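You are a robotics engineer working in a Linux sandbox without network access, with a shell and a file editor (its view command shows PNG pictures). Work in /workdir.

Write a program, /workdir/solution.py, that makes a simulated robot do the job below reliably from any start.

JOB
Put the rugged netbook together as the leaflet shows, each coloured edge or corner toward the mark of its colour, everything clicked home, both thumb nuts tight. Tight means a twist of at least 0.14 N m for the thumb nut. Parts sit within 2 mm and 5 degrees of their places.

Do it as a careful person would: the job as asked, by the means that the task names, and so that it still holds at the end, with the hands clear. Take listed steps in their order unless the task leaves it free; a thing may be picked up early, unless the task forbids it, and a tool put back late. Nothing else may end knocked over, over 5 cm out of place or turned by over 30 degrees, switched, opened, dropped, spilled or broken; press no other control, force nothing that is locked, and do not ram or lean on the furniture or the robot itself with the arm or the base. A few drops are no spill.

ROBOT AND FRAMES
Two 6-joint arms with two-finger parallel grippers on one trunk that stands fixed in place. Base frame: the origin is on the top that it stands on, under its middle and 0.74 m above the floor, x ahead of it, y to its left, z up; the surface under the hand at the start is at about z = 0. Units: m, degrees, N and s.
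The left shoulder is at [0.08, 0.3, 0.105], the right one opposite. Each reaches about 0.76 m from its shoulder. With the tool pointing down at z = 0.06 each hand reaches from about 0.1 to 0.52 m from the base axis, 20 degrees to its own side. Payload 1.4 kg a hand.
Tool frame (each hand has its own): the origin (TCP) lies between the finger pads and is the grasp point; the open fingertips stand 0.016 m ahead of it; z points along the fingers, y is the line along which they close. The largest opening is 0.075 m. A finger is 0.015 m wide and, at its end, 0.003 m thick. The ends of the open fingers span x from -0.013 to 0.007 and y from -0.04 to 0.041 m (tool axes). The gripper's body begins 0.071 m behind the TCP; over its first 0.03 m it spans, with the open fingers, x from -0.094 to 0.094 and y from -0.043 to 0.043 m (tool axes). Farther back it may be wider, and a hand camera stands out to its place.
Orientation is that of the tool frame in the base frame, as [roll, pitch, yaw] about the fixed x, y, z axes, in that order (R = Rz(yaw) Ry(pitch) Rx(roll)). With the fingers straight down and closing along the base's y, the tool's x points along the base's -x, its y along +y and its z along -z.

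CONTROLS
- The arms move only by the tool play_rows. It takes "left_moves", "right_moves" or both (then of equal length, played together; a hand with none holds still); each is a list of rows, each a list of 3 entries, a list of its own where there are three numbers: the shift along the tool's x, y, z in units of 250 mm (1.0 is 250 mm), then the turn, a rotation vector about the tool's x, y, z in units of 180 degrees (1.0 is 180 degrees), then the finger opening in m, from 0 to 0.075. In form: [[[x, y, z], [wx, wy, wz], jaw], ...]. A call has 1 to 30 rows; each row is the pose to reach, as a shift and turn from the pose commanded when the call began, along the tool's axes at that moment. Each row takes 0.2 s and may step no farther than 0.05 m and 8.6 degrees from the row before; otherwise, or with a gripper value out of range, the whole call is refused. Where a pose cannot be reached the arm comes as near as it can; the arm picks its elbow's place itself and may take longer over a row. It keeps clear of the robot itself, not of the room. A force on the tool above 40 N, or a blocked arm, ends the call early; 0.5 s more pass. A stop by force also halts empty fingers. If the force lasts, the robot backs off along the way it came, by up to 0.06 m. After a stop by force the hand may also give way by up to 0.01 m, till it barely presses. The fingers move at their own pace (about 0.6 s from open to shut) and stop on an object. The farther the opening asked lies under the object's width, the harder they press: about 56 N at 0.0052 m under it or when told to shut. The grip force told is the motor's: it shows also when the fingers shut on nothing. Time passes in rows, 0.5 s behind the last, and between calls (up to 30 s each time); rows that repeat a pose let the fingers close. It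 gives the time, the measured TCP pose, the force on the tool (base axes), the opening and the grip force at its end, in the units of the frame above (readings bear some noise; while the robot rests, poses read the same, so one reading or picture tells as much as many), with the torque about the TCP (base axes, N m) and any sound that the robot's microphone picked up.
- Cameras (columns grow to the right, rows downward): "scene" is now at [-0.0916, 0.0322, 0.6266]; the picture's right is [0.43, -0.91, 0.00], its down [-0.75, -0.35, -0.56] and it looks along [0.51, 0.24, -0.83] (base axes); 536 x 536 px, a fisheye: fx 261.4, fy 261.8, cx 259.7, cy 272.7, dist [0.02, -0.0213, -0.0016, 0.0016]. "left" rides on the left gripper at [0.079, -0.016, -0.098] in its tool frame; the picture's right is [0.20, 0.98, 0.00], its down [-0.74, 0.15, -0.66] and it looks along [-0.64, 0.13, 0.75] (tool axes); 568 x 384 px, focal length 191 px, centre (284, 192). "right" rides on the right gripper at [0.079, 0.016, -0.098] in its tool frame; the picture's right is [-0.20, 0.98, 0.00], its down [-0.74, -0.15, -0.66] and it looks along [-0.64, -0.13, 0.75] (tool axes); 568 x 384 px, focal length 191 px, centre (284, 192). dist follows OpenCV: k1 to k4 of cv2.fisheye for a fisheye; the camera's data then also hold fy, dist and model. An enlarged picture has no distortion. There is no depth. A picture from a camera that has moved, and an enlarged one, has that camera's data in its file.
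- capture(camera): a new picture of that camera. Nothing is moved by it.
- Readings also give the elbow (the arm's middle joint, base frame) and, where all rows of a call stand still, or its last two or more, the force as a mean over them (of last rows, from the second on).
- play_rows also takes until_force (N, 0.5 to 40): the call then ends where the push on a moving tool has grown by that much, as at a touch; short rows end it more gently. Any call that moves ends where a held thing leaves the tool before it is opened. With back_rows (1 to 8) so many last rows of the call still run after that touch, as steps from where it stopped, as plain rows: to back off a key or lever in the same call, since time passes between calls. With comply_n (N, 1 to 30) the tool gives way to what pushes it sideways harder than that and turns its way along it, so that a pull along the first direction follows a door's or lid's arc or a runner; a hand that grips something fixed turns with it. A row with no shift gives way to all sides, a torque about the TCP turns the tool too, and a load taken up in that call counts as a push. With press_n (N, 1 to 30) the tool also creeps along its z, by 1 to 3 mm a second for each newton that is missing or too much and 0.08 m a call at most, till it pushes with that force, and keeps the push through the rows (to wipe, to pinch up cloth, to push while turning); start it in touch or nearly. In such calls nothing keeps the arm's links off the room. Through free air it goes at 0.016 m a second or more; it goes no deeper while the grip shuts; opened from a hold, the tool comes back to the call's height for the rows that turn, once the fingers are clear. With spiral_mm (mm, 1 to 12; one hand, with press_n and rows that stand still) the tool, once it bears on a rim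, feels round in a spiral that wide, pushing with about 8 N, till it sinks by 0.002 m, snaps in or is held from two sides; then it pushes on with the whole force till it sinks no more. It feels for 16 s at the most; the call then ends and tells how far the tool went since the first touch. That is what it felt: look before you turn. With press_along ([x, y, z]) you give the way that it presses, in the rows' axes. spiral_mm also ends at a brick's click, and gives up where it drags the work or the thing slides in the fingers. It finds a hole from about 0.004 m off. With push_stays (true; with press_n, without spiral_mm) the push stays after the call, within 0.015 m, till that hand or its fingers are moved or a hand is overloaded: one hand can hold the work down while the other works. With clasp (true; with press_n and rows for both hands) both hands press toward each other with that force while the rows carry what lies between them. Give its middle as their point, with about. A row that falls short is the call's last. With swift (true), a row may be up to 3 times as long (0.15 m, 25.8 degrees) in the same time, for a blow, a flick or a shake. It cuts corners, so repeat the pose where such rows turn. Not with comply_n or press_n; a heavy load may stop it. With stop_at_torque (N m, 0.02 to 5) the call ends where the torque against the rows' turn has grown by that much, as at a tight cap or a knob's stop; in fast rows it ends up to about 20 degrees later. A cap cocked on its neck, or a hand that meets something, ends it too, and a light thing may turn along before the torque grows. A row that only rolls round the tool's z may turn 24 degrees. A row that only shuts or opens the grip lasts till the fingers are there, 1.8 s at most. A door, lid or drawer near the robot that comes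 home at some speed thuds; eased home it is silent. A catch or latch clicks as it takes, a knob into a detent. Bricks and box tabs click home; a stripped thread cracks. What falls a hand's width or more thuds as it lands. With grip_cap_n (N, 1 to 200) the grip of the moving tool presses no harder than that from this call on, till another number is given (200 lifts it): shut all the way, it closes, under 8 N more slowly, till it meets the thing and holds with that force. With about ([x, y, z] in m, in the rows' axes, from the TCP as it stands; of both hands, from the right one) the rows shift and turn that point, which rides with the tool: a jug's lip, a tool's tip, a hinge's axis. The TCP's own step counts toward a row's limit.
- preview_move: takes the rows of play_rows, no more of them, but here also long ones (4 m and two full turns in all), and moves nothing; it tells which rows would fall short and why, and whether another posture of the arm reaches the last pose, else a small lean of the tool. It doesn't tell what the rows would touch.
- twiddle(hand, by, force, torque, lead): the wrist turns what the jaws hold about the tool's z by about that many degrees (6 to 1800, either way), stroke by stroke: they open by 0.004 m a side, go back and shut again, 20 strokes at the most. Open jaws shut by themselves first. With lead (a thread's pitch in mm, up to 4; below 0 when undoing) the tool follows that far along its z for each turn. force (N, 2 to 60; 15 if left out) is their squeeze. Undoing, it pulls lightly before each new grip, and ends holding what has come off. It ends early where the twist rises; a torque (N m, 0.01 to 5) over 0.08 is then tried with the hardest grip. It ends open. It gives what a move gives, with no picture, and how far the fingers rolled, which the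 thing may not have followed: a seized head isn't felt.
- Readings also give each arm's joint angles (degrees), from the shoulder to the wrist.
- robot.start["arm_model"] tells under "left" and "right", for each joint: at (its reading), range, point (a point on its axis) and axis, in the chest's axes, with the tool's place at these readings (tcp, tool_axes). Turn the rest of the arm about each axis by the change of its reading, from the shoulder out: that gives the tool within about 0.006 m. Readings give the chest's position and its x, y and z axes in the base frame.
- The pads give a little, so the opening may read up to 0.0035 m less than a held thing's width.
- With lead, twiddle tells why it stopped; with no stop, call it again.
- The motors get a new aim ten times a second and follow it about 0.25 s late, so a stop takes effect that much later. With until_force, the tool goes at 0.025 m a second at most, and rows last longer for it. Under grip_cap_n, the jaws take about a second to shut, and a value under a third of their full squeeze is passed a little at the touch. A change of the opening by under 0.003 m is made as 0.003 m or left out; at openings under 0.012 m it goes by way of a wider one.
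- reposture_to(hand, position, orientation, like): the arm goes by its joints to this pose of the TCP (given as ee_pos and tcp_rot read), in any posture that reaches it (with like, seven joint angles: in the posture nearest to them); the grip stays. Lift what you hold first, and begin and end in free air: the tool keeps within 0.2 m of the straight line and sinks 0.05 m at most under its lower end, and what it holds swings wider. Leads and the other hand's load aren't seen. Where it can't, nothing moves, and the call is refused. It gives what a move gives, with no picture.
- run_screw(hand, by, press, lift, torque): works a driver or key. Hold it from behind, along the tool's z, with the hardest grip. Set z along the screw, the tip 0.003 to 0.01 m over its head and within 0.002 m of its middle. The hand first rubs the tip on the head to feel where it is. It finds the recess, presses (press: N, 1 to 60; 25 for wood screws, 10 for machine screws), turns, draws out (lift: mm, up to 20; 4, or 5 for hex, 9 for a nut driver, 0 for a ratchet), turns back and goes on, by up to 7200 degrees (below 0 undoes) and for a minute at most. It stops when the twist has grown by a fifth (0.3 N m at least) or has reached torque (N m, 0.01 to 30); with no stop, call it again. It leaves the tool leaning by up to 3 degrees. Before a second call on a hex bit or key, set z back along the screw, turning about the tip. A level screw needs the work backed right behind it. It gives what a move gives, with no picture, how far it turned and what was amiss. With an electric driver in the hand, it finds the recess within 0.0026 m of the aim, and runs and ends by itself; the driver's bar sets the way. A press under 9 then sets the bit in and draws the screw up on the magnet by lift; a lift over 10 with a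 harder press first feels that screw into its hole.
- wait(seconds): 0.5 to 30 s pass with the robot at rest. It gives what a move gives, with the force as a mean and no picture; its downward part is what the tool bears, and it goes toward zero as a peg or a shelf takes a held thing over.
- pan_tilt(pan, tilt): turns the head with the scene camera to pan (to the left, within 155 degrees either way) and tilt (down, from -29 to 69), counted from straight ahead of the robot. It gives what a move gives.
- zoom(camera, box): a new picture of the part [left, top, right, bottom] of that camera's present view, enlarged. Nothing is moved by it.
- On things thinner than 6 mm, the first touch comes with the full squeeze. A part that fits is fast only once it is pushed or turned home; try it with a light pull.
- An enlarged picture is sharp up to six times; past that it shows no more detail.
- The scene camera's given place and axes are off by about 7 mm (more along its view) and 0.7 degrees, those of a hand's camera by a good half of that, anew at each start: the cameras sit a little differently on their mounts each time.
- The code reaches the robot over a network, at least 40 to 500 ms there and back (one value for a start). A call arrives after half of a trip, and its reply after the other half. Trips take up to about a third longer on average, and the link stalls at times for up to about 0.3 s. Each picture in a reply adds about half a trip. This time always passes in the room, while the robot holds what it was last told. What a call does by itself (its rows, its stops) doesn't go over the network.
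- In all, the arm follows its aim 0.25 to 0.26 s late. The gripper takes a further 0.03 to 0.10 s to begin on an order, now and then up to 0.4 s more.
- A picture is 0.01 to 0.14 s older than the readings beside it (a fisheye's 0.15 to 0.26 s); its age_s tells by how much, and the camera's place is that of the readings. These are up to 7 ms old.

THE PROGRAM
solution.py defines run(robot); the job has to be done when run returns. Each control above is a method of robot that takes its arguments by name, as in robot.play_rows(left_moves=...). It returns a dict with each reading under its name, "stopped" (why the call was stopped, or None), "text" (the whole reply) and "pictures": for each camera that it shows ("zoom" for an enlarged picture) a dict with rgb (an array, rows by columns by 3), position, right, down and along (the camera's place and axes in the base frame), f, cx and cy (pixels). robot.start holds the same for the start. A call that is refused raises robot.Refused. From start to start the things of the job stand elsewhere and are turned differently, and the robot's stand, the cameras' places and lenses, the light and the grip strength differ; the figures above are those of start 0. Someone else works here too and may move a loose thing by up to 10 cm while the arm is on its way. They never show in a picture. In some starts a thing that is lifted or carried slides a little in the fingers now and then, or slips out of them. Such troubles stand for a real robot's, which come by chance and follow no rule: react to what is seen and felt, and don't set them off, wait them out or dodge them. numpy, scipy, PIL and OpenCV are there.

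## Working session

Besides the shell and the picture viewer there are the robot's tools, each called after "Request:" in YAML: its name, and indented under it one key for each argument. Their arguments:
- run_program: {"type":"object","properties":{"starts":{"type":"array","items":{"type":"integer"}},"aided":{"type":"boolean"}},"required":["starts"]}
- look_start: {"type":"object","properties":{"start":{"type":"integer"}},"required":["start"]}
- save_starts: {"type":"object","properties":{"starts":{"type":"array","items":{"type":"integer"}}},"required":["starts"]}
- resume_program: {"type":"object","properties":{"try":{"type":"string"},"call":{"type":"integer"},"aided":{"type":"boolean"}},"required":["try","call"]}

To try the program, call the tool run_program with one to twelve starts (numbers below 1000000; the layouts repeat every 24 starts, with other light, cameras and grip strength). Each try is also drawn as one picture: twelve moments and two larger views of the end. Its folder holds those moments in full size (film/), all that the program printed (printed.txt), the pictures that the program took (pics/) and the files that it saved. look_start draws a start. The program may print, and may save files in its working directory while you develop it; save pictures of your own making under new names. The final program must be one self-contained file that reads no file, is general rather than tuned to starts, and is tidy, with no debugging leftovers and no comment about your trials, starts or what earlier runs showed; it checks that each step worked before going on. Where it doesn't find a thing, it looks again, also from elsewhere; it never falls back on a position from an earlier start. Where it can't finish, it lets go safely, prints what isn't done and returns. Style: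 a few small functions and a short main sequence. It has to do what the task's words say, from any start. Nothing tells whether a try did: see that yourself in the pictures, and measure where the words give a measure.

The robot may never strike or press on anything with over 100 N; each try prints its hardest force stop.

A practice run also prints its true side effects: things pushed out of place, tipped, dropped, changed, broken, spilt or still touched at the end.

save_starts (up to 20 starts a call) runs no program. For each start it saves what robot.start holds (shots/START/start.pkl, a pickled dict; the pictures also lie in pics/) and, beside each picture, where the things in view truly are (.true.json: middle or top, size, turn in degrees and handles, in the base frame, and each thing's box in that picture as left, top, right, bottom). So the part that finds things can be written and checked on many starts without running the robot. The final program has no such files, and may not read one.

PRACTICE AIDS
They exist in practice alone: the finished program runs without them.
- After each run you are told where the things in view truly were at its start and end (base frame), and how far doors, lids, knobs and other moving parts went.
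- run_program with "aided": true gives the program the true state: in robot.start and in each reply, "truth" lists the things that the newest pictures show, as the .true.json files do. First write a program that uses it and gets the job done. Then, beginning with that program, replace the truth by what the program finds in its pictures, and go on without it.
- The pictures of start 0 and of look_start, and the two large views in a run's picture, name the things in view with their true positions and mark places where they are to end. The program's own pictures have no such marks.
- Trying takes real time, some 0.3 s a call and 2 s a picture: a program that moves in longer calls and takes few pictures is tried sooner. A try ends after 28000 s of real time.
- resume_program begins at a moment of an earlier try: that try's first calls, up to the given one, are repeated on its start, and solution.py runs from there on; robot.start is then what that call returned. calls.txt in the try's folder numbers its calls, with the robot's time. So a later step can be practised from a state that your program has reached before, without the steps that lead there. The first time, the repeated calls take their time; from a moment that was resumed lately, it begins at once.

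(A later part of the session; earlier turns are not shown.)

```bash
cd /workdir/dev && cat shapes.py | cut -c1-170 && cat ov.sh sm.sh && cat off.py | head -60
```

```text
from vis import *


# ---------------------------------------------------------------- the netbook and its parts
# The netbook's frame lies on the middle of the mainboard, with y toward the battery bay. Each part's frame lies
# under its middle (the heat sink's under its plate), turned as the part sits in the netbook.

BOARD, GREEN, DARK, BLACK, GREY = (38, 72, 50), (40, 90, 55), (40, 40, 42), (15, 15, 15), (76, 77, 81)
WHITE, CREAM, STEEL, COPPER, TAN = (190, 190, 188), (160, 157, 145), (130, 130, 130), (150, 85, 40), (160, 135, 85)
YELLOW, ORANGE, RED, NAVY, PURPLE = (175, 145, 35), (195, 95, 25), (160, 30, 35), (35, 62, 115), (62, 40, 95)
RIM, FLOOR = 14.8, -20.6
BOARD_HEIGHT = 23.5 * MM
STUDS = [(36, 68.5), (36, -68.5)]
PEGS = [(-137, -66.5), (-137, 117.4), (137, -66.5), (137, 117.4)]


def holes(places, width, top, colour=BLACK):
    return [disc(x, y, width, top, top + 0.05, colour) for x, y in places]


def brackets(x, y, width, depth, leg):
    """The four corner brackets round a seat."""
    corners = [(x + i * (width / 2 + 3), y + j * (depth / 2 + 3), i, j) for i, j in product((1, -1), repeat=2)]
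    return [slab(*sorted([u, u - i * a]), *sorted([v, v - j * b]), 0, 4.7, DARK, False)
            for u, v, i, j in corners for a, b in ((leg + 2.5, 2.5), (2.5, leg + 2.5))]


def pins(x, y, dx, dy, top):
    return [box(x + k * dx, y + k * dy, 2.6, 2.6, 0, top, STEEL, False) for k in (1, -1)]


NETBOOK = Shape([
    slab(-127, 127, -80, 80, FLOOR, 0, BOARD, False), slab(-103.5, 103.5, 83.25, 132.65, FLOOR, -3, GREY),
    slab(-149.4, -122.2, -82.4, 132.65, FLOOR, RIM, GREY), slab(122.2, 149.4, -82.4, 132.65, FLOOR, RIM, GREY),
    slab(-122.2, 122.2, -82.4, -77.65, FLOOR, RIM, GREY), slab(-122.2, 122.2, 77.6, 83.25, FLOOR, RIM, GREY),
    slab(-122.2, -103.5, 83.25, 132.65, FLOOR, RIM, GREY), slab(103.5, 122.2, 83.25, 132.65, FLOOR, RIM, GREY),
    slab(126, 146.15, -4.6, 55.65, RIM, RIM + 0.15, WHITE), slab(46.85, 79.05, 78.55, 83.75, RIM, RIM + 0.3, ORANGE),
    box(-16.05, 45.5, 32.9, 32.9, 0, 2, TAN), prism([[-45.15, 63.3], [-33.75, 74.65], [-45.15, 74.65]], 0, 0.2, WHITE),
    box(80, 50.55, 34.15, 5, 0, 0.55, ORANGE), box(105.55, 65.5, 6, 10, 0, 0.55, RED), disc(33, 38.5, 16, 0, 2.45, DARK),
    box(-4.05, 11.7, 56, 4, 0, 2, YELLOW), box(-4.05, -1.45, 60, 22.2, 0, 1.95, DARK),
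    box(-4.05, -32.35, 56, 4, 0, 2, YELLOW), box(-4.05, -45.5, 60, 22.2, 0, 1.95, DARK),
    box(-80.1, -13.95, 20, 4, 0, 2, YELLOW), box(-80.1, -26.5, 23.9, 21.1, 0, 1.95, DARK),
    *[box(x, y, side, side, 0, 0.9, DARK)
      for x, y, side in [(-95, 65.5, 9.9), (60, 61.5, 8.9), (-50.1, -22.5, 7.9), (42, -14.5, 11.9)]],
    *[disc(x, y, 12, 0, 15, GREY) for x, y in STUDS], *[disc(x, y, 5, 15, 25, (160,) * 3) for x, y in STUDS],
    *[disc(x, y, 6.85, RIM, 18.4, (55,) * 3) for x, y in PEGS],
    *brackets(-16.05, 45.5, 35, 35, 4.1), *brackets(-4.05, -1.5, 67.6, 30, 5), *brackets(-4.05, -45.5, 67.6, 30, 5),
    *brackets(-80.1, -26.5, 30, 26.8, 4), *brackets(80, 9.5, 54, 78.5, 9.8), *brackets(92, 65.5, 14, 16, 2.5),
    *[box(33 + i * 8.7, 38.5 + j * 8.7, 5, 5, 0, 6.2, DARK, False) for i, j in product((1, -1), repeat=2)],
    *pins(-77.9, 19.5, 21, 21, 7), *pins(-16.05, 45.5, 24, 14, 14.4), *pins(-78, -55.5, 24, 0, 8),
    *pins(78, -55.5, 24, 0, 8)], 2 * MM)

HULL = Shape([slab(-151, 151, -84, 134, FLOOR, RIM + 1, UNKNOWN, False)])

SHAPES = {
    'fan': Shape([box(0, 0, 50, 50, 0, 10.7, DARK), disc(0, 0, 18.2, 10.7, 11, STEEL),
                  *holes([(21, 21), (-21, -21)], 4.2, 10.7)], MM),
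    'processor': Shape([box(0, 0, 35, 35, 0, 1.8, GREEN), box(0, 0, 24, 24, 1.8, 3, STEEL),
                        prism([[-17.1, 7.3], [-7.3, 17.1], [-17.1, 17.1]], 1.8, 1.95, WHITE)], MM),
    'heat sink': Shape([box(0, 0, 60, 40, 0, 3, COPPER), *holes([(24, 14), (-24, -14)], 3.8, 3),
                        slab(-5, 15, -3.8, 3.8, 3, 6, COPPER, False), slab(-102, -24, 8.25, 15.75, 3, 6, COPPER),
                        slab(-102, -94.5, -3.5, 8.25, 3, 6, COPPER), slab(-102, -89.2, -49.6, -3.5, -2.3, 8, COPPER)]),
    'clip': Shape([box(0, 0, 65.8, 10.8, 0, 2.5, BLUE, False), box(0, 0, 65.8, 10.8, 2.5, 2.6, STEEL),
                   *holes([(27.8, 0), (-27.8, 0)], 3.9, 2.6, BLUE)], MM),
    'coin cell': Shape([disc(0, 0, 20, 0, 3.1, BLUE, False), disc(0, 0, 20, 3.1, 3.2, STEEL)], MM),
    'wireless card': Shape([box(0, 0, 30, 26.9, 0, 1.3, PURPLE), slab(-13.1, 13.1, 9.1, 13.4, 1.3, 1.45, YELLOW),
                            box(0, -2, 24, 18, 1.3, 3.2, STEEL), box(0, -2, 20.1, 13.1, 3.2, 3.3, WHITE)], MM),
    'memory': Shape([box(0, 0, 67.8, 29.9, 1.1, 2.5, NAVY), slab(-31.3, 31.3, 11.05, 14.85, 2.5, 2.65, YELLOW),
                     *[box(x, -1.7, 11.1, 14.1, 2.5, 3.9, DARK) for x in (-22.2, -8.05, 8.05, 22.2)],
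                     box(-15.1, -1.7, 24.3, 10.3, 3.9, 4, WHITE)], MM),
    'speaker': Shape([box(0, 0, 56, 15.8, 0, 12, DARK), disc(0, 0, 29, 12, 12.2, STEEL, depth=11.2),
                      *holes([(24, 0), (-24, 0)], 4.1, 12)], MM),
    'inlet': Shape([box(0, 0, 13.6, 15.75, 0, 12, CREAM), slab(2.65, 6.75, -7.2, 7.2, 12, 12.1, RED)], 0.7 * MM),
    'disk': Shape([box(0, 0, 54, 78.3, 0, 8.4, BLUE, False), box(0, 0, 54, 78.3, 8.4, 8.5, STEEL),
                   slab(-22.1, 22.1, -28.4, 11.8, 8.5, 8.6, WHITE), slab(-20, 20, 36.15, 39, 8.5, 8.8, ORANGE)]),
    'cover': Shape([box(0, 0, 250, 164.2, 0, 2, GREY), box(0, 0, 129, 13, 2, 12, GREY, False),
                    slab(-78.4, -22, -58.2, -31.9, 2, 2.1, WHITE), *holes(STUDS, 6.5, 2, BLUE),
                    *[box(-80.2, 29 + 5 * k, 40, 2.2, 2, 2.1, DARK, abs(k) == 3) for k in range(-3, 4)]], 2 * MM),
    'nut': Shape([disc(0, 0, 19.65, 0, 9, BLUE, False), disc(0, 0, 19.65, 9, 9.1, STEEL),
                  *holes([(0, 0)], 5.65, 9.1, (40, 55, 70))], MM),
    'battery': Shape([box(0, 0, 206, 47.4, 0, 20, DARK), slab(-81, -20.7, -12.8, -4.9, 20, 20.1, WHITE),
                      slab(47.5, 80.9, -24, -21.2, 1, 20.3, ORANGE)], 2 * MM),
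    'foot': Shape([disc(0, 0, 18, 0, 11.5, ORANGE), disc(0, 0, 15, 11.5, 13, ORANGE, False)], MM),
}

# What else stands about: the leaflet from the middle of its lower edge, the pink mat from its middle, and the robot's
# own mast and arm bases, and the room that an arm has to leave round that mast and round the other arm's base.
LEAFLET = Shape([block(oblong(-5, 200, -213, 213), oblong(128, 150, -213, 213), 0, 270, UNKNOWN, False)])
PINK_MAT = Shape([box(0, 0, 212, 238, 0, 4, PINK, False)])
STANDS = Shape([disc(-8, 0, 112, 0, 12, UNKNOWN, False),
                block(oblong(-60, 34, -42, 42), oblong(-160, -50, -42, 42), 0, 400, UNKNOWN, False),
                *[disc(60, y, 100, 0, 170, UNKNOWN, False) for y in (300, -300)],
                *[box(60, y, 84, 220, 0, 2, UNKNOWN, False) for y in (300, -300)]])
MAST_ROOM = Shape([block(oblong(-60, 50, -56, 56), oblong(-160, 0, -56, 56), 0, 400, UNKNOWN, False)])
BASE_ROOM = Shape([disc(0, 0, 180, 0, 250, UNKNOWN, False)])


@lru_cache(200)
def fingers(width):
    """Both fingers in the hand's frame at this opening (m)."""
    levels = [(0, 6, -0.15, 2.93), (26.3, 29.3, 0.75, 7.54), (66, 64.2, 3.34, 24.3)]
    blocks = []
    for side in (1, -1):
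        rings = [oblong(-6, back, *sorted(side * (width / MM / 2 + np.array(faces)))) for _, back, *faces in levels]
        blocks += [block(rings[k], rings[k + 1], levels[k][0], levels[k + 1][0], (60, 60, 60)) for k in (0, 1)]
    return Shape(blocks, MM)
#!/bin/bash
# overview of a run: one line per move
W=110 P="=====|MISHAP|SEATED|RUMMAGED|PREPARED|END|GAVEUP|CHECK|PUSHED" /workdir/dev/sm.sh $1 $2 $3 | awk '{ $1=substr($1,1,index($1,"/")-1); print}' | sed 's/strain//; s/\[.*\]//; s/MISHAP/!!/; s/SEATED/S/; s/CHECK [a-z ]*/C /; s/PUSHED/P/; s/True/+/; s/False/-/; s/\(\.[0-9]\)[0-9]/\1/g; s/  */ /g; s/the \(left\|right\) arm was stopped: //; s/stopped in row [0-9]* ([a-z ]*): //' | cut -c1-60 | paste -sd'|' | sed 's/|\([0-9]*\) =====/\n\1/g; s/|[0-9]* /|/g' | cut -c1-${X:-300}
#!/bin/bash
# summary of a run's log: usage sm.sh run [from_t] [to_t]
awk -v a=${2:-0} -v b=${3:-99999} '{split($1,p,"/"); if (p[1]+0>=a && p[1]+0<=b) print}' /workdir/runs/$1/log.txt | grep -E " (${P:-=====|DONE|MISHAP|SEATED|RUMMAGED|FINGERS|N|END|NUT|laid}) ?" | grep -v " move " | cut -c1-${W:-150}
from main import *
from tools import draw
import json,glob,re,pickle,os,sys
from PIL import Image
np.set_printoptions(precision=2,suppress=True,linewidth=200)
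def pic(path):
    d=json.load(open(path[:-4]+'.json')); d['rgb']=np.array(Image.open(path).convert('RGB')); return d
_c={}
def rawpath(run,ov):
    if run not in _c: _c[run]={f:cv2.resize(cv2.imread(f)[::-1,::-1],(71,48),interpolation=cv2.INTER_AREA).mean(2).ravel() for f in glob.glob(f'/workdir/runs/{run}/pics/*.png')}
    o=cv2.resize(cv2.imread(glob.glob(f'/workdir/runs/{run}/ov/{ov:03d}_*.jpg')[0]),(71,48),interpolation=cv2.INTER_AREA).astype(float).mean(2).ravel()
    return max(_c[run],key=lambda f:np.corrcoef(_c[run][f]**.6,o)[0,1])
def netbook(run):
    w=[float(x) for x in re.findall(r'-?\d+\.?\d*',[l for l in open(f'/workdir/runs/{run}/log.txt') if ' N [' in l][0].split(' N ')[1])]
    return flat(w[0]*MM,w[1]*MM,w[2]*MM,w[3])
def view_net(run,ov):
    v=View(pic(rawpath(run,ov))); v.blind=[]; N=netbook(run)
    best=max((fit(v,NETBOOK,inv(v.told)@N,spread(15,4),[],(10,8,6,4,2,1,1),inv(v.told)@N@flat(x,y,z)) for x,y,z in product((-.012,0,.012),(-.012,0,.012),(-.006,.006))),key=lambda f:f[1])
    return v,fit(v,NETBOOK,best[0],spread(15,4),[],(1,1,.6,.6))[0],best[1]
import truth,devlog,time
def offjob(run):
    st=int(run.split('start')[-1]); job=Job(truth.Fake(st%24 if st%24<20 else 0)); job.netbook=netbook(run); V=[]
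    for rgb,f,c,told,place in pickle.load(open(f'/workdir/runs/{run}/views.pkl','rb')):
        v=View.__new__(View); v.rgb,v.f,v.centre,v.told,v.place,v.blind=rgb.astype(np.float32),f,c,told,place,[]; v.size=np.array(rgb.shape[1::-1]); V.append(v)
    find_furniture(job,V); job.loose=[]
    for l in open(f'/workdir/runs/{run}/log.txt'):
        if ' PREPARED' in l or ' direct ' in l: break
        m=re.search(r' found ([a-z ]+) [\d.]+ \[(.*)\] (.*)',l)
        if m: job.loose.append(Part(m[1],flat(*np.array(m[2].split(),float)*MM,float(m[3]))))
    return job,V
def meta(run,n):
    with open(f'/workdir/runs/{run}/meta.pkl','rb') as f:
        while True:
            m=pickle.load(f)
            if m['n']==n: break
    for p in sorted(glob.glob(f'/workdir/runs/{run}/pics/*.json')):
        d=json.load(open(p))
        if abs(d['f']-m['f'])<1e-3*m['f'] and np.allclose(d['position'],m['told'][:3,3],atol=2e-4) and abs(d['cx']-.5-m['centre'][0])<.1:
            v=View(pic(p[:-5]+'.png')); v.place=m['place']; v.blind=[(fingers(round(2*(w-.0243),4)),q) for w,q in m['blind']]; return v,m
```

```bash
cd /workdir/dev && X=420 ./ov.sh 030_start19 | grep -E "^[0-9]+ (cover)" ; X=420 ./ov.sh 030_start32 | grep -E "^[0-9]+ (speaker)"; grep -n "===== cover" ../runs/030_start19/log.txt; grep -n "===== speaker" ../runs/030_start32/log.txt
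```

```text
3175 cover left 13.0 1.4 1.4 lean 0.0|S 0 0.4 11.8 10.0|S 1 1.9 12.4 10.0|S 2 1.9 13.0 10.0|S 3 2.9 12.2 10.0|S 4 4.3 12.2 10.0|S 5 5.5 11.8 10.0|!! the cover doesn't go into its seat
3458 cover left 13.0 1.4 7.9 lean 0.0|S 0 1.8 11.4 10.0|S 1 2.3 11.5 10.0|S 2 3.2 12.0 10.0|S 3 3.0 12.3 10.0|S 4 3.9 11.8 10.0|S 5 0.6 2.0 10.0|C 0.1 0.3 0.2 +
1149 speaker left 15.8 5.1 3.3 lean 5.0|S 0 1.2 7.3 8.0|S 1 1.5 7.8 8.0|S 2 2.1 7.6 8.0|S 3 2.6 7.7 8.0|S 4 2.4 7.8 8.0|S 5 2.9 7.8 8.0|!! the speaker doesn't go into its seat
1412 speaker left 56.0 3.1 4.5 lean 10.0|S 0 0.3 0.4 8.0|C 0.5 -0.3 1.3 +
1466 speaker left 15.8 3.5 3.4 lean 10.0|S 0 0.4 0.8 8.0|C 0.7 -0.5 0.6 +
2425:3175/3650 ===== cover left 13.00 strain 1.47 1.48 lean 0.00
2645:3458/4080 ===== cover left 13.00 strain 1.40 7.98 lean 0.00
1073:1149/1509 ===== speaker left 15.80 strain 5.14 3.34 lean 5.00
1308:1412/1875 ===== speaker left 56.00 strain 3.16 4.51 lean 10.00
1356:1466/1944 ===== speaker left 15.80 strain 3.50 3.40 lean 10.00
```

```bash
cd /workdir/dev && sed -n 2425,2900p ../runs/030_start19/log.txt | grep -E " (misfit|touch|wiggled|sunk|eased|forced|SEATED|allowance|register|regauge) " | cut -c1-120 | sed 's/^\([0-9]*\)\/[0-9]* /\1 /; s/  */ /g' | paste -sd'|' | sed 's/|\([0-9]* touch\)/\n\1/g' | sed 's/|[0-9]* /|/g' | cut -c1-520
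```

```text
3220 register 0.89 [ 0.36 3.06 -0.46 -0.06 -0.34 0.49]|regauge 0.90 [ 1.97 0.13 0.07 0.37 -0.02 0.06]|register 0.92 [ 0.73 0.16 0.54 0.03 -0.05 -0.01]|regauge 0.86 [-0. -0. 0.1 0.08 -0.04 0.02]
3241 touch 8.91 depth 10.00|wiggled 8.93|eased 9.54|register 0.68 [-0.69 -0.15 -0.7 -0.02 -0.03 0.08]|regauge 0.84 [ 0.92 0.18 -0.54 0.17 -5. 0. ]|misfit [-0.11 0.43 9.5 -0.4 -3.75 -0.02]|SEATED 0 0.46 11.80 10.00|allowance [ 0. -0.]|register 0.83 [ 0.07 0.95 -0.67 -0.07 0.09 -0. ]|regauge 0.87 [-0.06 0.01 0.4 0.38 -0.19 0.08]|register 0.87 [ 0.32 -0.43 0.35 0.02 0.04 -0.09]|regauge 0.87 [-0. -0.04 0.07 0.09 -0.01 0.01]
3274 touch 10.56 depth 10.00|wiggled 10.59|eased 11.30|register 0.76 [ 0.03 0.2 -0.14 -0.04 0.01 0.01]|regauge 0.85 [ 0.67 0.19 -0.73 0.17 -3.13 -0.01]|misfit [ 0.23 1.7 10.78 -0.61 -2.64 -0.32]|SEATED 1 1.91 12.44 10.00|allowance [-0.12 0.72]|register 0.79 [-0.36 0.4 -0.34 -0.12 0.09 0.01]|regauge 0.86 [-0.02 -0.04 0.26 0.32 -0.11 0.02]|register 0.85 [ 0.19 -0.43 0.2 0.01 0.04 -0.08]|regauge 0.88 [ 0. -0.05 0.1 0.09 -0.01 0.02]
3306 touch 11.42 depth 10.00|wiggled 11.17|eased 11.96|register 0.71 [-0.74 0.09 -0.19 -0.03 -0.01 0.08]|regauge 0.83 [ 0.32 0.08 -0.12 0.12 -1.87 0.04]|misfit [-0.75 1.75 12.22 -0.28 -1.36 0.01]|SEATED 2 1.91 13.07 10.00|allowance [-0. 0.]|register 0.79 [-0.71 0.11 0.5 -0.09 0. -0.03]|regauge 0.82 [-0.06 -0.01 0.39 0.3 -0.16 0.07]|register 0.83 [ 0.27 -0.11 0.17 0.01 -0.04 -0. ]|regauge 0.82 [ 0.02 -0.06 0.15 0.08 -0.04 0.02]
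3334 touch 11.32 depth 10.00|wiggled 11.55|eased 12.34|register 0.63 [ 0.04 -0.11 -0.11 -0. 0.06 -0.07]|regauge 0.85 [ 0.37 0.13 -0.79 0.13 -1.55 -0.05]|misfit [-1.17 2.6 11.71 -0.31 -0.89 -0.15]|SEATED 3 2.94 12.28 10.00|allowance [-0.17 0.99]|register 0.82 [-1.51 -0.59 0.79 0.03 0.02 0.02]|regauge 0.82 [-0.1 -0.04 0.76 0.29 -0.34 0.15]|register 0.77 [ 0.34 -0.22 0.11 0. -0.03 -0.01]|regauge 0.83 [-0.01 -0.05 0.16 0.05 -0.05 0.02]
3365 touch 11.09 depth 10.00|wiggled 11.35|eased 11.93|register 0.62 [-0.28 0.41 -0.65 0.05 0.02 0. ]|regauge 0.82 [ 0.31 0.1 -0.66 0.12 -1.32 -0.04]|misfit [-2.72 3.11 12.07 -0.15 -0.25 -0.32]|SEATED 4 4.33 12.24 10.00|allowance [-0.17 1.03]|register 0.81 [-1.27 -0.52 1. 0.07 0.01 -0.02]|regauge 0.86 [-0.06 -0.09 0.58 0.1 -0.29 0.1 ]|register 0.81 [ 0.83 -0.13 -0.16 -0.01 -0.02 -0.04]|regauge 0.84 [-0.01 -0.08 0.1 -0.01 -0.06 -0. ]
3400 touch 10.83 depth 10.00|wiggled 11.06|eased 11.67|register 0.71 [ 0.48 -0.39 -0.47 0.07 0.04 -0.14]|regauge 0.82 [ 0.56 0.02 -0.94 0.09 -2.17 0. ]|misfit [-3.05 4.48 11.13 -0.42 -1.04 0.14]|SEATED 5 5.51 11.81 10.00|allowance [-0. 0.]|register 0.89 [ 0.54 3.19 0.14 -0.09 -0.27 0.4 ]|regauge 0.90 [ 2.15 0.21 -0.46 0.56 -0.15 0.17]|register 0.92 [-0.15 0.36 0.26 0.01 -0.13 0.15]|regauge 0.87 [-0.06 0.03 0.23 0.15 -0.06 0.06]
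3526 touch 8.27 depth 10.00|wiggled 8.31|sunk 7.90|eased 8.91|register 0.70 [ 0.33 -0.36 -0.71 -0.05 0.04 -0.06]|regauge 0.85 [ 0.98 0.14 -0.23 0.15 -5.36 -0.06]|misfit [-1.52 0.99 9.15 -0.4 -3.67 -0.04]|SEATED 0 1.84 11.40 10.00|allowance [ 0.04 -0.24]|register 0.88 [-1.28 -0.25 0.23 -0.03 0.13 -0.04]|regauge 0.88 [-0.04 -0. 0.47 0.41 -0.25 0.06]|register 0.85 [ 0.6 0.15 0.19 0. -0.01 -0.03]|regauge 0.88 [-0.01 -0.05 0.1 0.09 -0. 0.01]
3561 touch 10.22 depth 10.00|wiggled 10.07|eased 10.77|register 0.78 [-0.56 -0.38 -0. -0.04 0.03 0.01]|regauge 0.87 [ 0.4 -0.02 -0.22 0.06 -2.3 -0.03]|misfit [ 0.74 2.04 10.56 0.08 -1.56 -0.28]|SEATED 1 2.34 11.52 10.00|allowance [-0.11 0.6 ]|register 0.83 [ 0.15 0.36 -0.49 -0.02 0.08 -0.01]|regauge 0.86 [-0.02 -0.08 0.28 0.03 -0.18 0.01]|register 0.84 [-0.01 0.02 0.43 0.02 -0. -0.01]|regauge 0.85 [ 0. -0.04 0.03 -0. -0.01 -0.01]
3588 touch 10.62 depth 10.00|wiggled 10.68|eased 11.47|register 0.61 [-0.27 -0.04 -0.45 0.02 0.03 -0.01]|regauge 0.82 [ 0.36 0.18 -0.6 0.13 -2.14 -0. ]|misfit [-1.46 2.66 11.33 -0.28 -1.12 -0.32]|SEATED 2 3.23 12.04 10.00|allowance [-0. 0.]|register 0.88 [-0.06 0.36 -0.04 -0.02 0.09 0.05]|regauge 0.82 [-0.06 -0.11 0.49 0.07 -0.22 0.07]|register 0.83 [ 0.18 0.1 0.25 0.01 -0.05 0.03]|regauge 0.82 [-0.02 -0.05 0.02 0.01 -0.02 -0.01]
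3618 touch 11.14 depth 10.00|wiggled 11.34|eased 12.24|register 0.71 [-0.33 -0.15 -0.32 0.03 0.03 -0.02]|regauge 0.85 [ 0.31 0.1 -0.58 0.12 -1.66 -0.03]|misfit [-0.71 2.72 12.02 -0.16 -0.47 -0.37]|SEATED 3 3.04 12.33 10.00|allowance [-0.22 1.14]|register 0.82 [-0.42 0.28 0.3 0.02 -0.02 0.01]|regauge 0.86 [-0.05 -0.06 0.47 0.01 -0.23 0.08]|register 0.74 [ 0.44 -0.77 0.14 0. 0. -0.06]|regauge 0.83 [ 0.01 -0.06 0.05 0.01 -0.05 -0.01]
3646 touch 11.13 depth 10.00|wiggled 11.58|eased 12.38|register 0.70 [-0.24 -0.08 0.03 0.09 0.05 -0.09]|regauge 0.86 [ 0.34 0.11 -0.7 0.11 -1.33 -0.03]|misfit [-1.9 3.14 11.65 -0.33 -0.17 -0.49]|SEATED 4 3.97 11.87 10.00|allowance [-0.17 0.89]|register 0.87 [-2.87 -1.37 1.92 0.08 0.02 0.07]|regauge 0.87 [-0.13 -0.03 0.54 -0.02 -0.29 0.1 ]|register 0.93 [ 0.14 -0.13 -0.06 -0.01 -0.06 0.04]|regauge 0.83 [ 0.01 -0.01 0.08 -0. -0.06 0.03]
3668 touch 6.06 depth 10.00|sunk 0.74|register 0.72 [-0.16 -0.06 -0.68 0.04 -0.03 0.02]|regauge 0.88 [ 0.07 -0.02 -0.06 0. -0.4 0.03]|misfit [-0.21 0.58 1.51 -0.9 0.03 0.05]|SEATED 5 0.64 2.06 10.00|register 0.65 [-0.24 0.32 0.46 0.11 -0.04 -0.13]|misfit [-0.07 0.07 0.14 -0.04 0.26 -0.07]|register 0.82 [-3.92 -2.39 0.59 -0.27 0.01 0.53]|regauge 1.00 [ 0.5 0.01 0.5 -0. 1.39 0. ]|register 0.87 [-0.47 0.76 0.65 0.01 -0.01 -0.06]|regauge 0.98 [-0.12 -0. -0.34 -0. -0.42 0. ]
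3746 touch -0.47 depth 4.00|register 0.85 [-0.34 -1.01 -0.87 -0.06 0.03 -0.01]|regauge 1.00 [ 0.18 0.01 0.33 -0. 0.44 -0. ]|misfit [-0.78 0.66 1.22 0.66 -0.19 0.14]|SEATED 0 1.03 1.22 4.00|register 0.95 [ 3.25 0.64 0.45 -0.35 0.12 -0.06]|misfit [ -0.59 -0.35 4.4 -0.34 -0. -150.01]
```

```bash
cd /workdir/dev && sed -n 1073,1308p ../runs/030_start32/log.txt | grep -E " (misfit|touch|wiggled|sunk|eased|forced|SEATED|allowance) " | cut -c1-120 | sed 's/^\([0-9]*\)\/[0-9]* /\1 /; s/  */ /g' | paste -sd'|' | sed 's/|\([0-9]* touch\)/\n\1/g' | sed 's/|[0-9]* /|/g' | cut -c1-320; sed -n 2440,2475p ../runs/030_start19/log.txt | cut -c1-220
```

```text
1204 touch 6.51 depth 8.00|wiggled 6.74|eased 7.04|misfit [-1.09 -0.58 7.11 -1.12 -0.03 -0.25]|SEATED 0 1.29 7.35 8.00|allowance [ 0.04 -0.2 ]
1238 touch 6.94 depth 8.00|wiggled 7.30|eased 7.61|misfit [-1.45 -0.23 7.62 -0.98 0.42 -0.16]|SEATED 1 1.50 7.85 8.00|allowance [-0.01 0.06]
1267 touch 6.63 depth 8.00|wiggled 7.18|eased 7.39|misfit [-2.04 -0.44 7.37 -1.41 0.39 -0.09]|SEATED 2 2.10 7.67 8.00|allowance [ 0. -0.]
1302 touch 6.64 depth 8.00|wiggled 6.81|eased 7.62|misfit [-2.56 -0.05 7.33 -1.81 0.23 -0.19]|SEATED 3 2.60 7.72 8.00|allowance [ 0.01 -0.08]
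1332 touch 6.71 depth 8.00|wiggled 6.97|eased 7.38|misfit [-2.27 -0.82 7.43 -1.7 0.47 -0.37]|SEATED 4 2.49 7.80 8.00|allowance [ 0.01 -0.03]
1366 touch 7.13 depth 8.00|wiggled 7.26|eased 7.58|misfit [-2.48 -1.53 7.43 -2.03 0.72 -0.3 ]|SEATED 5 2.97 7.88 8.00|allowance [ 0. -0.]
3198/3671 move left 0 [83.57, 8.93, 104.68, -115.81, 0.65, 49.89] [0.0, 2.78, 0.0, 0.0, 0.0, 0.0] [-0.04, 0.02, -0.03, -0.05, -0.04, -0.07] [0.0, 1.0, 0.0, 0.0, 0.0, 0.0] [0.44, 1.32, 0.94, 1.0, 0.94, 0.82] [-0.03, -0.06
3200/3672 move left 1 [83.61, 8.92, 105.03, -116.09, 0.68, 49.95] [0.0, 0.0, 0.32, -0.33, 0.0, 0.0] [-0.06, 0.07, 0.24, -0.24, 0.07, 0.06] [0.0, 0.0, 1.0, -1.0, 0.0, 0.0] [0.44, 1.32, 0.94, 1.0, 0.94, 0.82] [-0.03, -0.06
3200/3672 trim [ 0.    0.   -0.98] -0.98
3201/3674 gripped [ 0.12  0.66  1.07 -0.65 -0.13  0.14] 13.40 13.00 59.20
3204/3677 move left 0 [83.63, 7.27, 101.7, -111.23, 0.62, 49.93] [0.0, -1.6, -3.04, 4.6, 0.0, 0.0] [-0.03, -0.04, -0.55, 0.07, 0.11, 0.02] [0.0, -1.0, -1.0, 1.0, 0.0, 0.0] [0.44, 1.32, 0.94, 1.0, 0.94, 0.82] [0.0, -0.22,
3204/3678 route 38.80 40
3220/3700 move left 1 [-39.99, -9.07, 107.36, -99.35, -0.51, -49.99] [-123.65, -16.38, 5.11, 11.94, -1.01, -99.91] [-0.04, 0.28, -0.13, -0.35, 0.35, -0.05] [-1.0, -1.0, 1.0, 1.0, -1.0, 1.0] [0.44, 1.32, 0.94, 1.0, 0.94, 
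3220/3702 register 0.89 [ 0.36  3.06 -0.46 -0.06 -0.34  0.49]
3220/3702 regauge 0.90 [ 1.97  0.13  0.07  0.37 -0.02  0.06]
3220/3703 pic 153 held
3220/3703 align 0 [ 8.36 -2.34 -0.   -4.66 -5.28  0.35] above 20.88
3224/3707 move left 1 [-38.66, -10.32, 111.01, -104.09, -1.04, -50.87] [1.16, -1.06, 3.58, -5.08, -0.26, -0.77] [0.33, -0.42, -0.01, -0.09, -0.05, -0.32] [1.0, -1.0, 1.0, -1.0, -1.0, -1.0] [0.44, 1.32, 0.94, 1.0, 0.94, 0
3224/3707 align 1 [ 1.06  0.61 -0.   -0.11 -0.06  0.  ] above 6.68
3226/3708 move left 1 [-38.99, -9.9, 111.02, -104.11, -0.64, -50.55] [0.0, 0.0, 0.0, -0.11, 0.36, 0.0] [0.2, -0.01, -0.01, 0.09, 0.09, -0.0] [0.0, 0.0, 0.0, -1.0, 1.0, 0.0] [0.45, 1.35, 0.94, 1.01, 0.95, 0.86] [0.07, -0.
3226/3708 align 2 [ 0.23  1.05 -0.   -0.2   0.25  0.2 ] above 6.68
3227/3710 move left 1 [-39.19, -9.89, 111.03, -104.2, -0.39, -50.35] [0.0, 0.0, 0.0, 0.0, 0.33, 0.19] [0.09, -0.02, 0.01, -0.04, 0.1, 0.01] [0.0, 0.0, 0.0, 0.0, 1.0, 1.0] [0.45, 1.35, 0.94, 1.0, 0.96, 0.86] [0.07, -0.28,
3227/3710 align 3 [ 0.21  0.66 -0.   -0.44  0.33  0.1 ] above 6.79
3227/3712 register 0.92 [ 0.73  0.16  0.54  0.03 -0.05 -0.01]
3227/3712 regauge 0.86 [-0.   -0.    0.1   0.08 -0.04  0.02]
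3227/3713 pic 154 held
3227/3713 align 0 [-0.09 -0.61 -0.   -0.46  0.38  0.09] above 6.61
3231/3716 move left 1 [-39.11, -9.83, 110.94, -104.06, -0.64, -50.55] [0.0, 0.0, 0.0, 0.0, -0.15, 0.0] [0.13, 0.02, -0.07, 0.1, -0.0, -0.25] [0.0, 0.0, 0.0, 0.0, -1.0, 0.0] [0.44, 1.34, 0.94, 1.0, 0.97, 0.85] [0.07, -0.2
3231/3716 align 1 [ 0.5   0.28 -0.   -0.24  0.41 -0.03] above 6.24
3233/3718 move left 0 [-39.24, -7.24, 111.01, -104.16, -0.63, -50.3] [0.0, 2.61, 0.0, 0.0, 0.0, 0.0] [-0.11, 1.04, -0.09, 0.02, 0.06, 0.15] [0.0, 1.0, 0.0, 0.0, 0.0, 0.0] [0.44, 1.34, 0.94, 0.99, 0.97, 0.85] [0.07, -0.28
3241/3733 touch 8.91 depth 10.00
3244/3739 wiggled 8.93
3246/3741 pressed 6.00 [-1.88, 1.35, 5.27] False [232.95 205.03  52.23]
3247/3742 eased 9.54
3247/3744 register 0.68 [-0.69 -0.15 -0.7  -0.02 -0.03  0.08]
3247/3744 regauge 0.84 [ 0.92  0.18 -0.54  0.17 -5.    0.  ]
3247/3745 pic 155 held
3247/3745 misfit [-0.11  0.43  9.5  -0.4  -3.75 -0.02]
3247/3745 SEATED 0 0.46 11.80 10.00
3247/3745 allowance [ 0. -0.]
3251/3750 move left 0 [-38.85, -7.11, 107.88, -100.44, -0.52, -50.68] [0.0, -0.57, -2.31, 2.84, 0.0, 0.0] [0.14, -0.24, -0.33, 0.01, -0.04, -0.17] [0.0, -1.0, -1.0, 1.0, 0.0, 0.0] [0.44, 1.34, 0.94, 0.99, 0.97, 0.85] [0.
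3251/3752 register 0.83 [ 0.07  0.95 -0.67 -0.07  0.09 -0.  ]
```

```bash
cd /workdir; cat dev/tx.py | head -30
```

```text
import re,sys
run,side,a,b=sys.argv[1],sys.argv[2],float(sys.argv[3]),float(sys.argv[4])
for t in open(f'/workdir/runs/{run}/texts.txt').read().split('\n\n'):
    m=re.search(r'\bt: ([\d.]+)',t)
    if m and a<=float(m[1])<=b and side+'_ee_pos' in t: print(m[1],*[re.search(side+'_'+k+r': (.*)',t)[1].replace(' ','') for k in('ee_pos','width','grip_force','ft_force','torque')],*re.findall('heard: (.*)',t))
```

```bash
cd /workdir; grep -l "spiral_mm" -r --include=*.py . | head; ls runs | tr '\n' ' '
```

```text
002_start0 003_start0 004_start0 005_start0 006_start0 007_start0 008_start0 009_start0 009_start1 009_start2 009_start3 009_start4 009_start5 010_start0 010_start1 010_start2 010_start3 011_start0 011_start4 011_start6 011_start7 012_start6 013_start3 014_start3 015_start1 015_start18 015_start3 015_start5 016_start1 016_start2 016_start3 016_start4 017_start0 017_start1 017_start18 017_start8 018_start0 018_start13 018_start6 018_start9 019_start18 020_start0 020_start1 020_start18 020_start8 021_start0 021_start1 021_start18 021_start8 022_start0 022_start1 022_start18 022_start8 023_start1 023_start18 023_start6 023_start8 024_start13 024_start3 024_start4 024_start8 025_start14 025_start16 025_start2 025_start9 026_start14 026_start4 026_start5 026_start7 027_start5 028_start10 028_start12 028_start15 028_start17 029_start20 029_start21 029_start22 029_start23 030_start11 030_start19 030_start32 030_start46 
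```

```bash
cd /workdir/dev && awk '{split($1,p,"/"); if (p[1]+0>=1312 && p[1]+0<=1340) print}' ../runs/030_start32/log.txt | cut -c1-175 | sed 's/, /,/g; s/  */ /g' | grep -v " pic "; python3 tx.py 030_start32 left 1320 1340
```

```text
1312/1738 move left 0 [-37.08,-7.02,113.35,-100.82,3.8,-57.76] [0.0,-0.84,-2.16,3.09,0.0,0.0] [0.07,-0.04,-0.06,-0.48,-0.06,-0.1] [0.0,-1.0,-1.0,1.0,0.0,0.
1312/1740 register 0.72 [-0.71 0.07 0.72 0.11 -0.07 0.02]
1312/1740 regauge 0.74 [-0.13 0.06 0.17 0. 0.1 -0.06]
1312/1740 align 0 [ 6.16 -7.09 -0. -3.34 -5.84 0.16] above 11.59
1315/1744 move left 1 [-38.14,-10.57,116.4,-104.92,4.51,-56.35] [-1.11,-3.29,2.78,-4.6,0.65,1.42] [-0.17,-0.16,0.19,-0.22,-0.04,0.2] [-1.0,-1.0,1.0,-1.0,1.0
1315/1744 align 1 [-0.26 -0.76 -0. -0.24 -0.27 0.03] above 8.42
1317/1745 move left 1 [-37.97,-10.42,116.21,-104.7,4.31,-56.55] [0.0,0.0,0.0,0.0,-0.24,0.0] [-0.23,-0.01,0.01,-0.05,0.03,0.02] [0.0,0.0,0.0,0.0,-1.0,0.0] [
1317/1745 align 2 [ 0.07 -0.84 -0. -0. -0.43 -0.2 ] above 8.21
1318/1747 move left 1 [-37.74,-10.4,116.2,-104.65,4.05,-56.79] [0.0,0.0,0.0,0.0,-0.23,-0.22] [-0.03,0.0,-0.0,-0.02,0.04,0.4] [0.0,0.0,0.0,0.0,-1.0,-1.0] [0
1318/1747 align 3 [ 0.04 -0.26 -0. 0.25 -0.6 0.37] above 8.01
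1318/1748 register 0.74 [ 0.44 0.69 -0.63 0. 0.02 0.07]
1318/1748 regauge 0.79 [ 0.09 -0.03 -0.36 0. 0.22 0. ]
1318/1749 align 0 [ 1.28 -1.8 -0. 0.09 -0.57 0.45] above 7.95
1321/1752 move left 1 [-37.55,-10.71,116.5,-105.19,3.86,-56.92] [0.0,0.0,0.0,-0.5,-0.15,0.44] [0.14,-0.21,0.29,0.04,-0.0,0.12] [0.0,0.0,0.0,-1.0,-1.0,1.0] 
1321/1752 align 1 [-1.07 1.27 -0. 0.6 -0.1 0.27] above 8.00
1323/1754 move left 1 [-37.69,-10.5,116.22,-104.94,4.01,-56.76] [0.0,0.0,0.0,0.3,0.15,0.28] [-0.0,-0.06,0.01,-0.14,-0.02,0.06] [0.0,0.0,0.0,1.0,1.0,1.0] [0
1323/1754 align 2 [ 0.41 -0.38 -0. 0.1 -0.45 0.05] above 8.24
1325/1757 move left 0 [-37.69,-6.79,116.21,-104.8,4.03,-56.82] [0.0,3.65,0.0,0.0,0.0,0.0] [0.24,0.12,0.15,-0.16,0.04,0.01] [0.0,1.0,0.0,0.0,0.0,0.0] [0.44,
1332/1767 touch 6.71 depth 8.00
1336/1772 wiggled 6.97
1337/1774 pressed 6.00 [-0.57,0.42,5.52] False [230.96 229.55 35.33]
1338/1776 eased 7.38
1338/1778 register 0.70 [ 0.52 -0.98 0.06 -0.12 0.03 -0.15]
1338/1778 regauge 0.75 [ 0.08 -0.02 0.18 -0. -0.5 0.03]
1338/1778 misfit [-2.27 -0.82 7.43 -1.7 0.47 -0.37]
1338/1778 SEATED 4 2.49 7.80 8.00
1338/1778 allowance [ 0.01 -0.03]
1321.1 [0.2385,0.2226,0.0588] 0.015 55.0 [0.1,-1.5,-0.9] [0.0,-0.02,-0.01]
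1322.6 [0.2372,0.2241,0.059] 0.015 55.1 [-1.9,0.5,-0.3] [-0.02,-0.02,-0.01]
1324.7 [0.2345,0.2251,0.0494] 0.015 55.0 [-2.0,1.7,1.6] [-0.2,0.05,-0.05]
1325.9 [0.2346,0.2255,0.0493] 0.015 55.0 [-2.4,2.0,3.1] [-0.2,0.0,0.04]
1327.2 [0.2348,0.2255,0.0492] 0.015 54.6 [-2.5,2.2,3.5] [-0.18,-0.01,0.02]
1328.5 [0.2348,0.2255,0.0493] 0.015 55.4 [-2.9,2.1,5.2] [-0.25,0.03,0.0]
1329.7 [0.2348,0.2256,0.0493] 0.015 54.7 [-2.2,1.4,5.1] [-0.21,-0.04,0.01]
1331.0 [0.2349,0.2259,0.0491] 0.015 55.4 [-2.5,1.4,6.8] [-0.27,0.01,0.06]
1332.2 [0.235,0.2259,0.0491] 0.015 55.1 [-1.4,0.4,6.0] [-0.22,0.0,0.05]
1335.9 [0.2356,0.2261,0.0493] 0.015 55.2 [-0.6,-1.0,5.7] [-0.17,0.05,-0.01]
1337.3 [0.2355,0.2249,0.0491] 0.015 54.8 [-1.0,0.3,5.7] [-0.12,0.0,0.01]
1338.4 [0.2353,0.2258,0.0497] 0.015 55.2 [-1.7,1.0,0.5] [-0.09,-0.02,-0.02]
```

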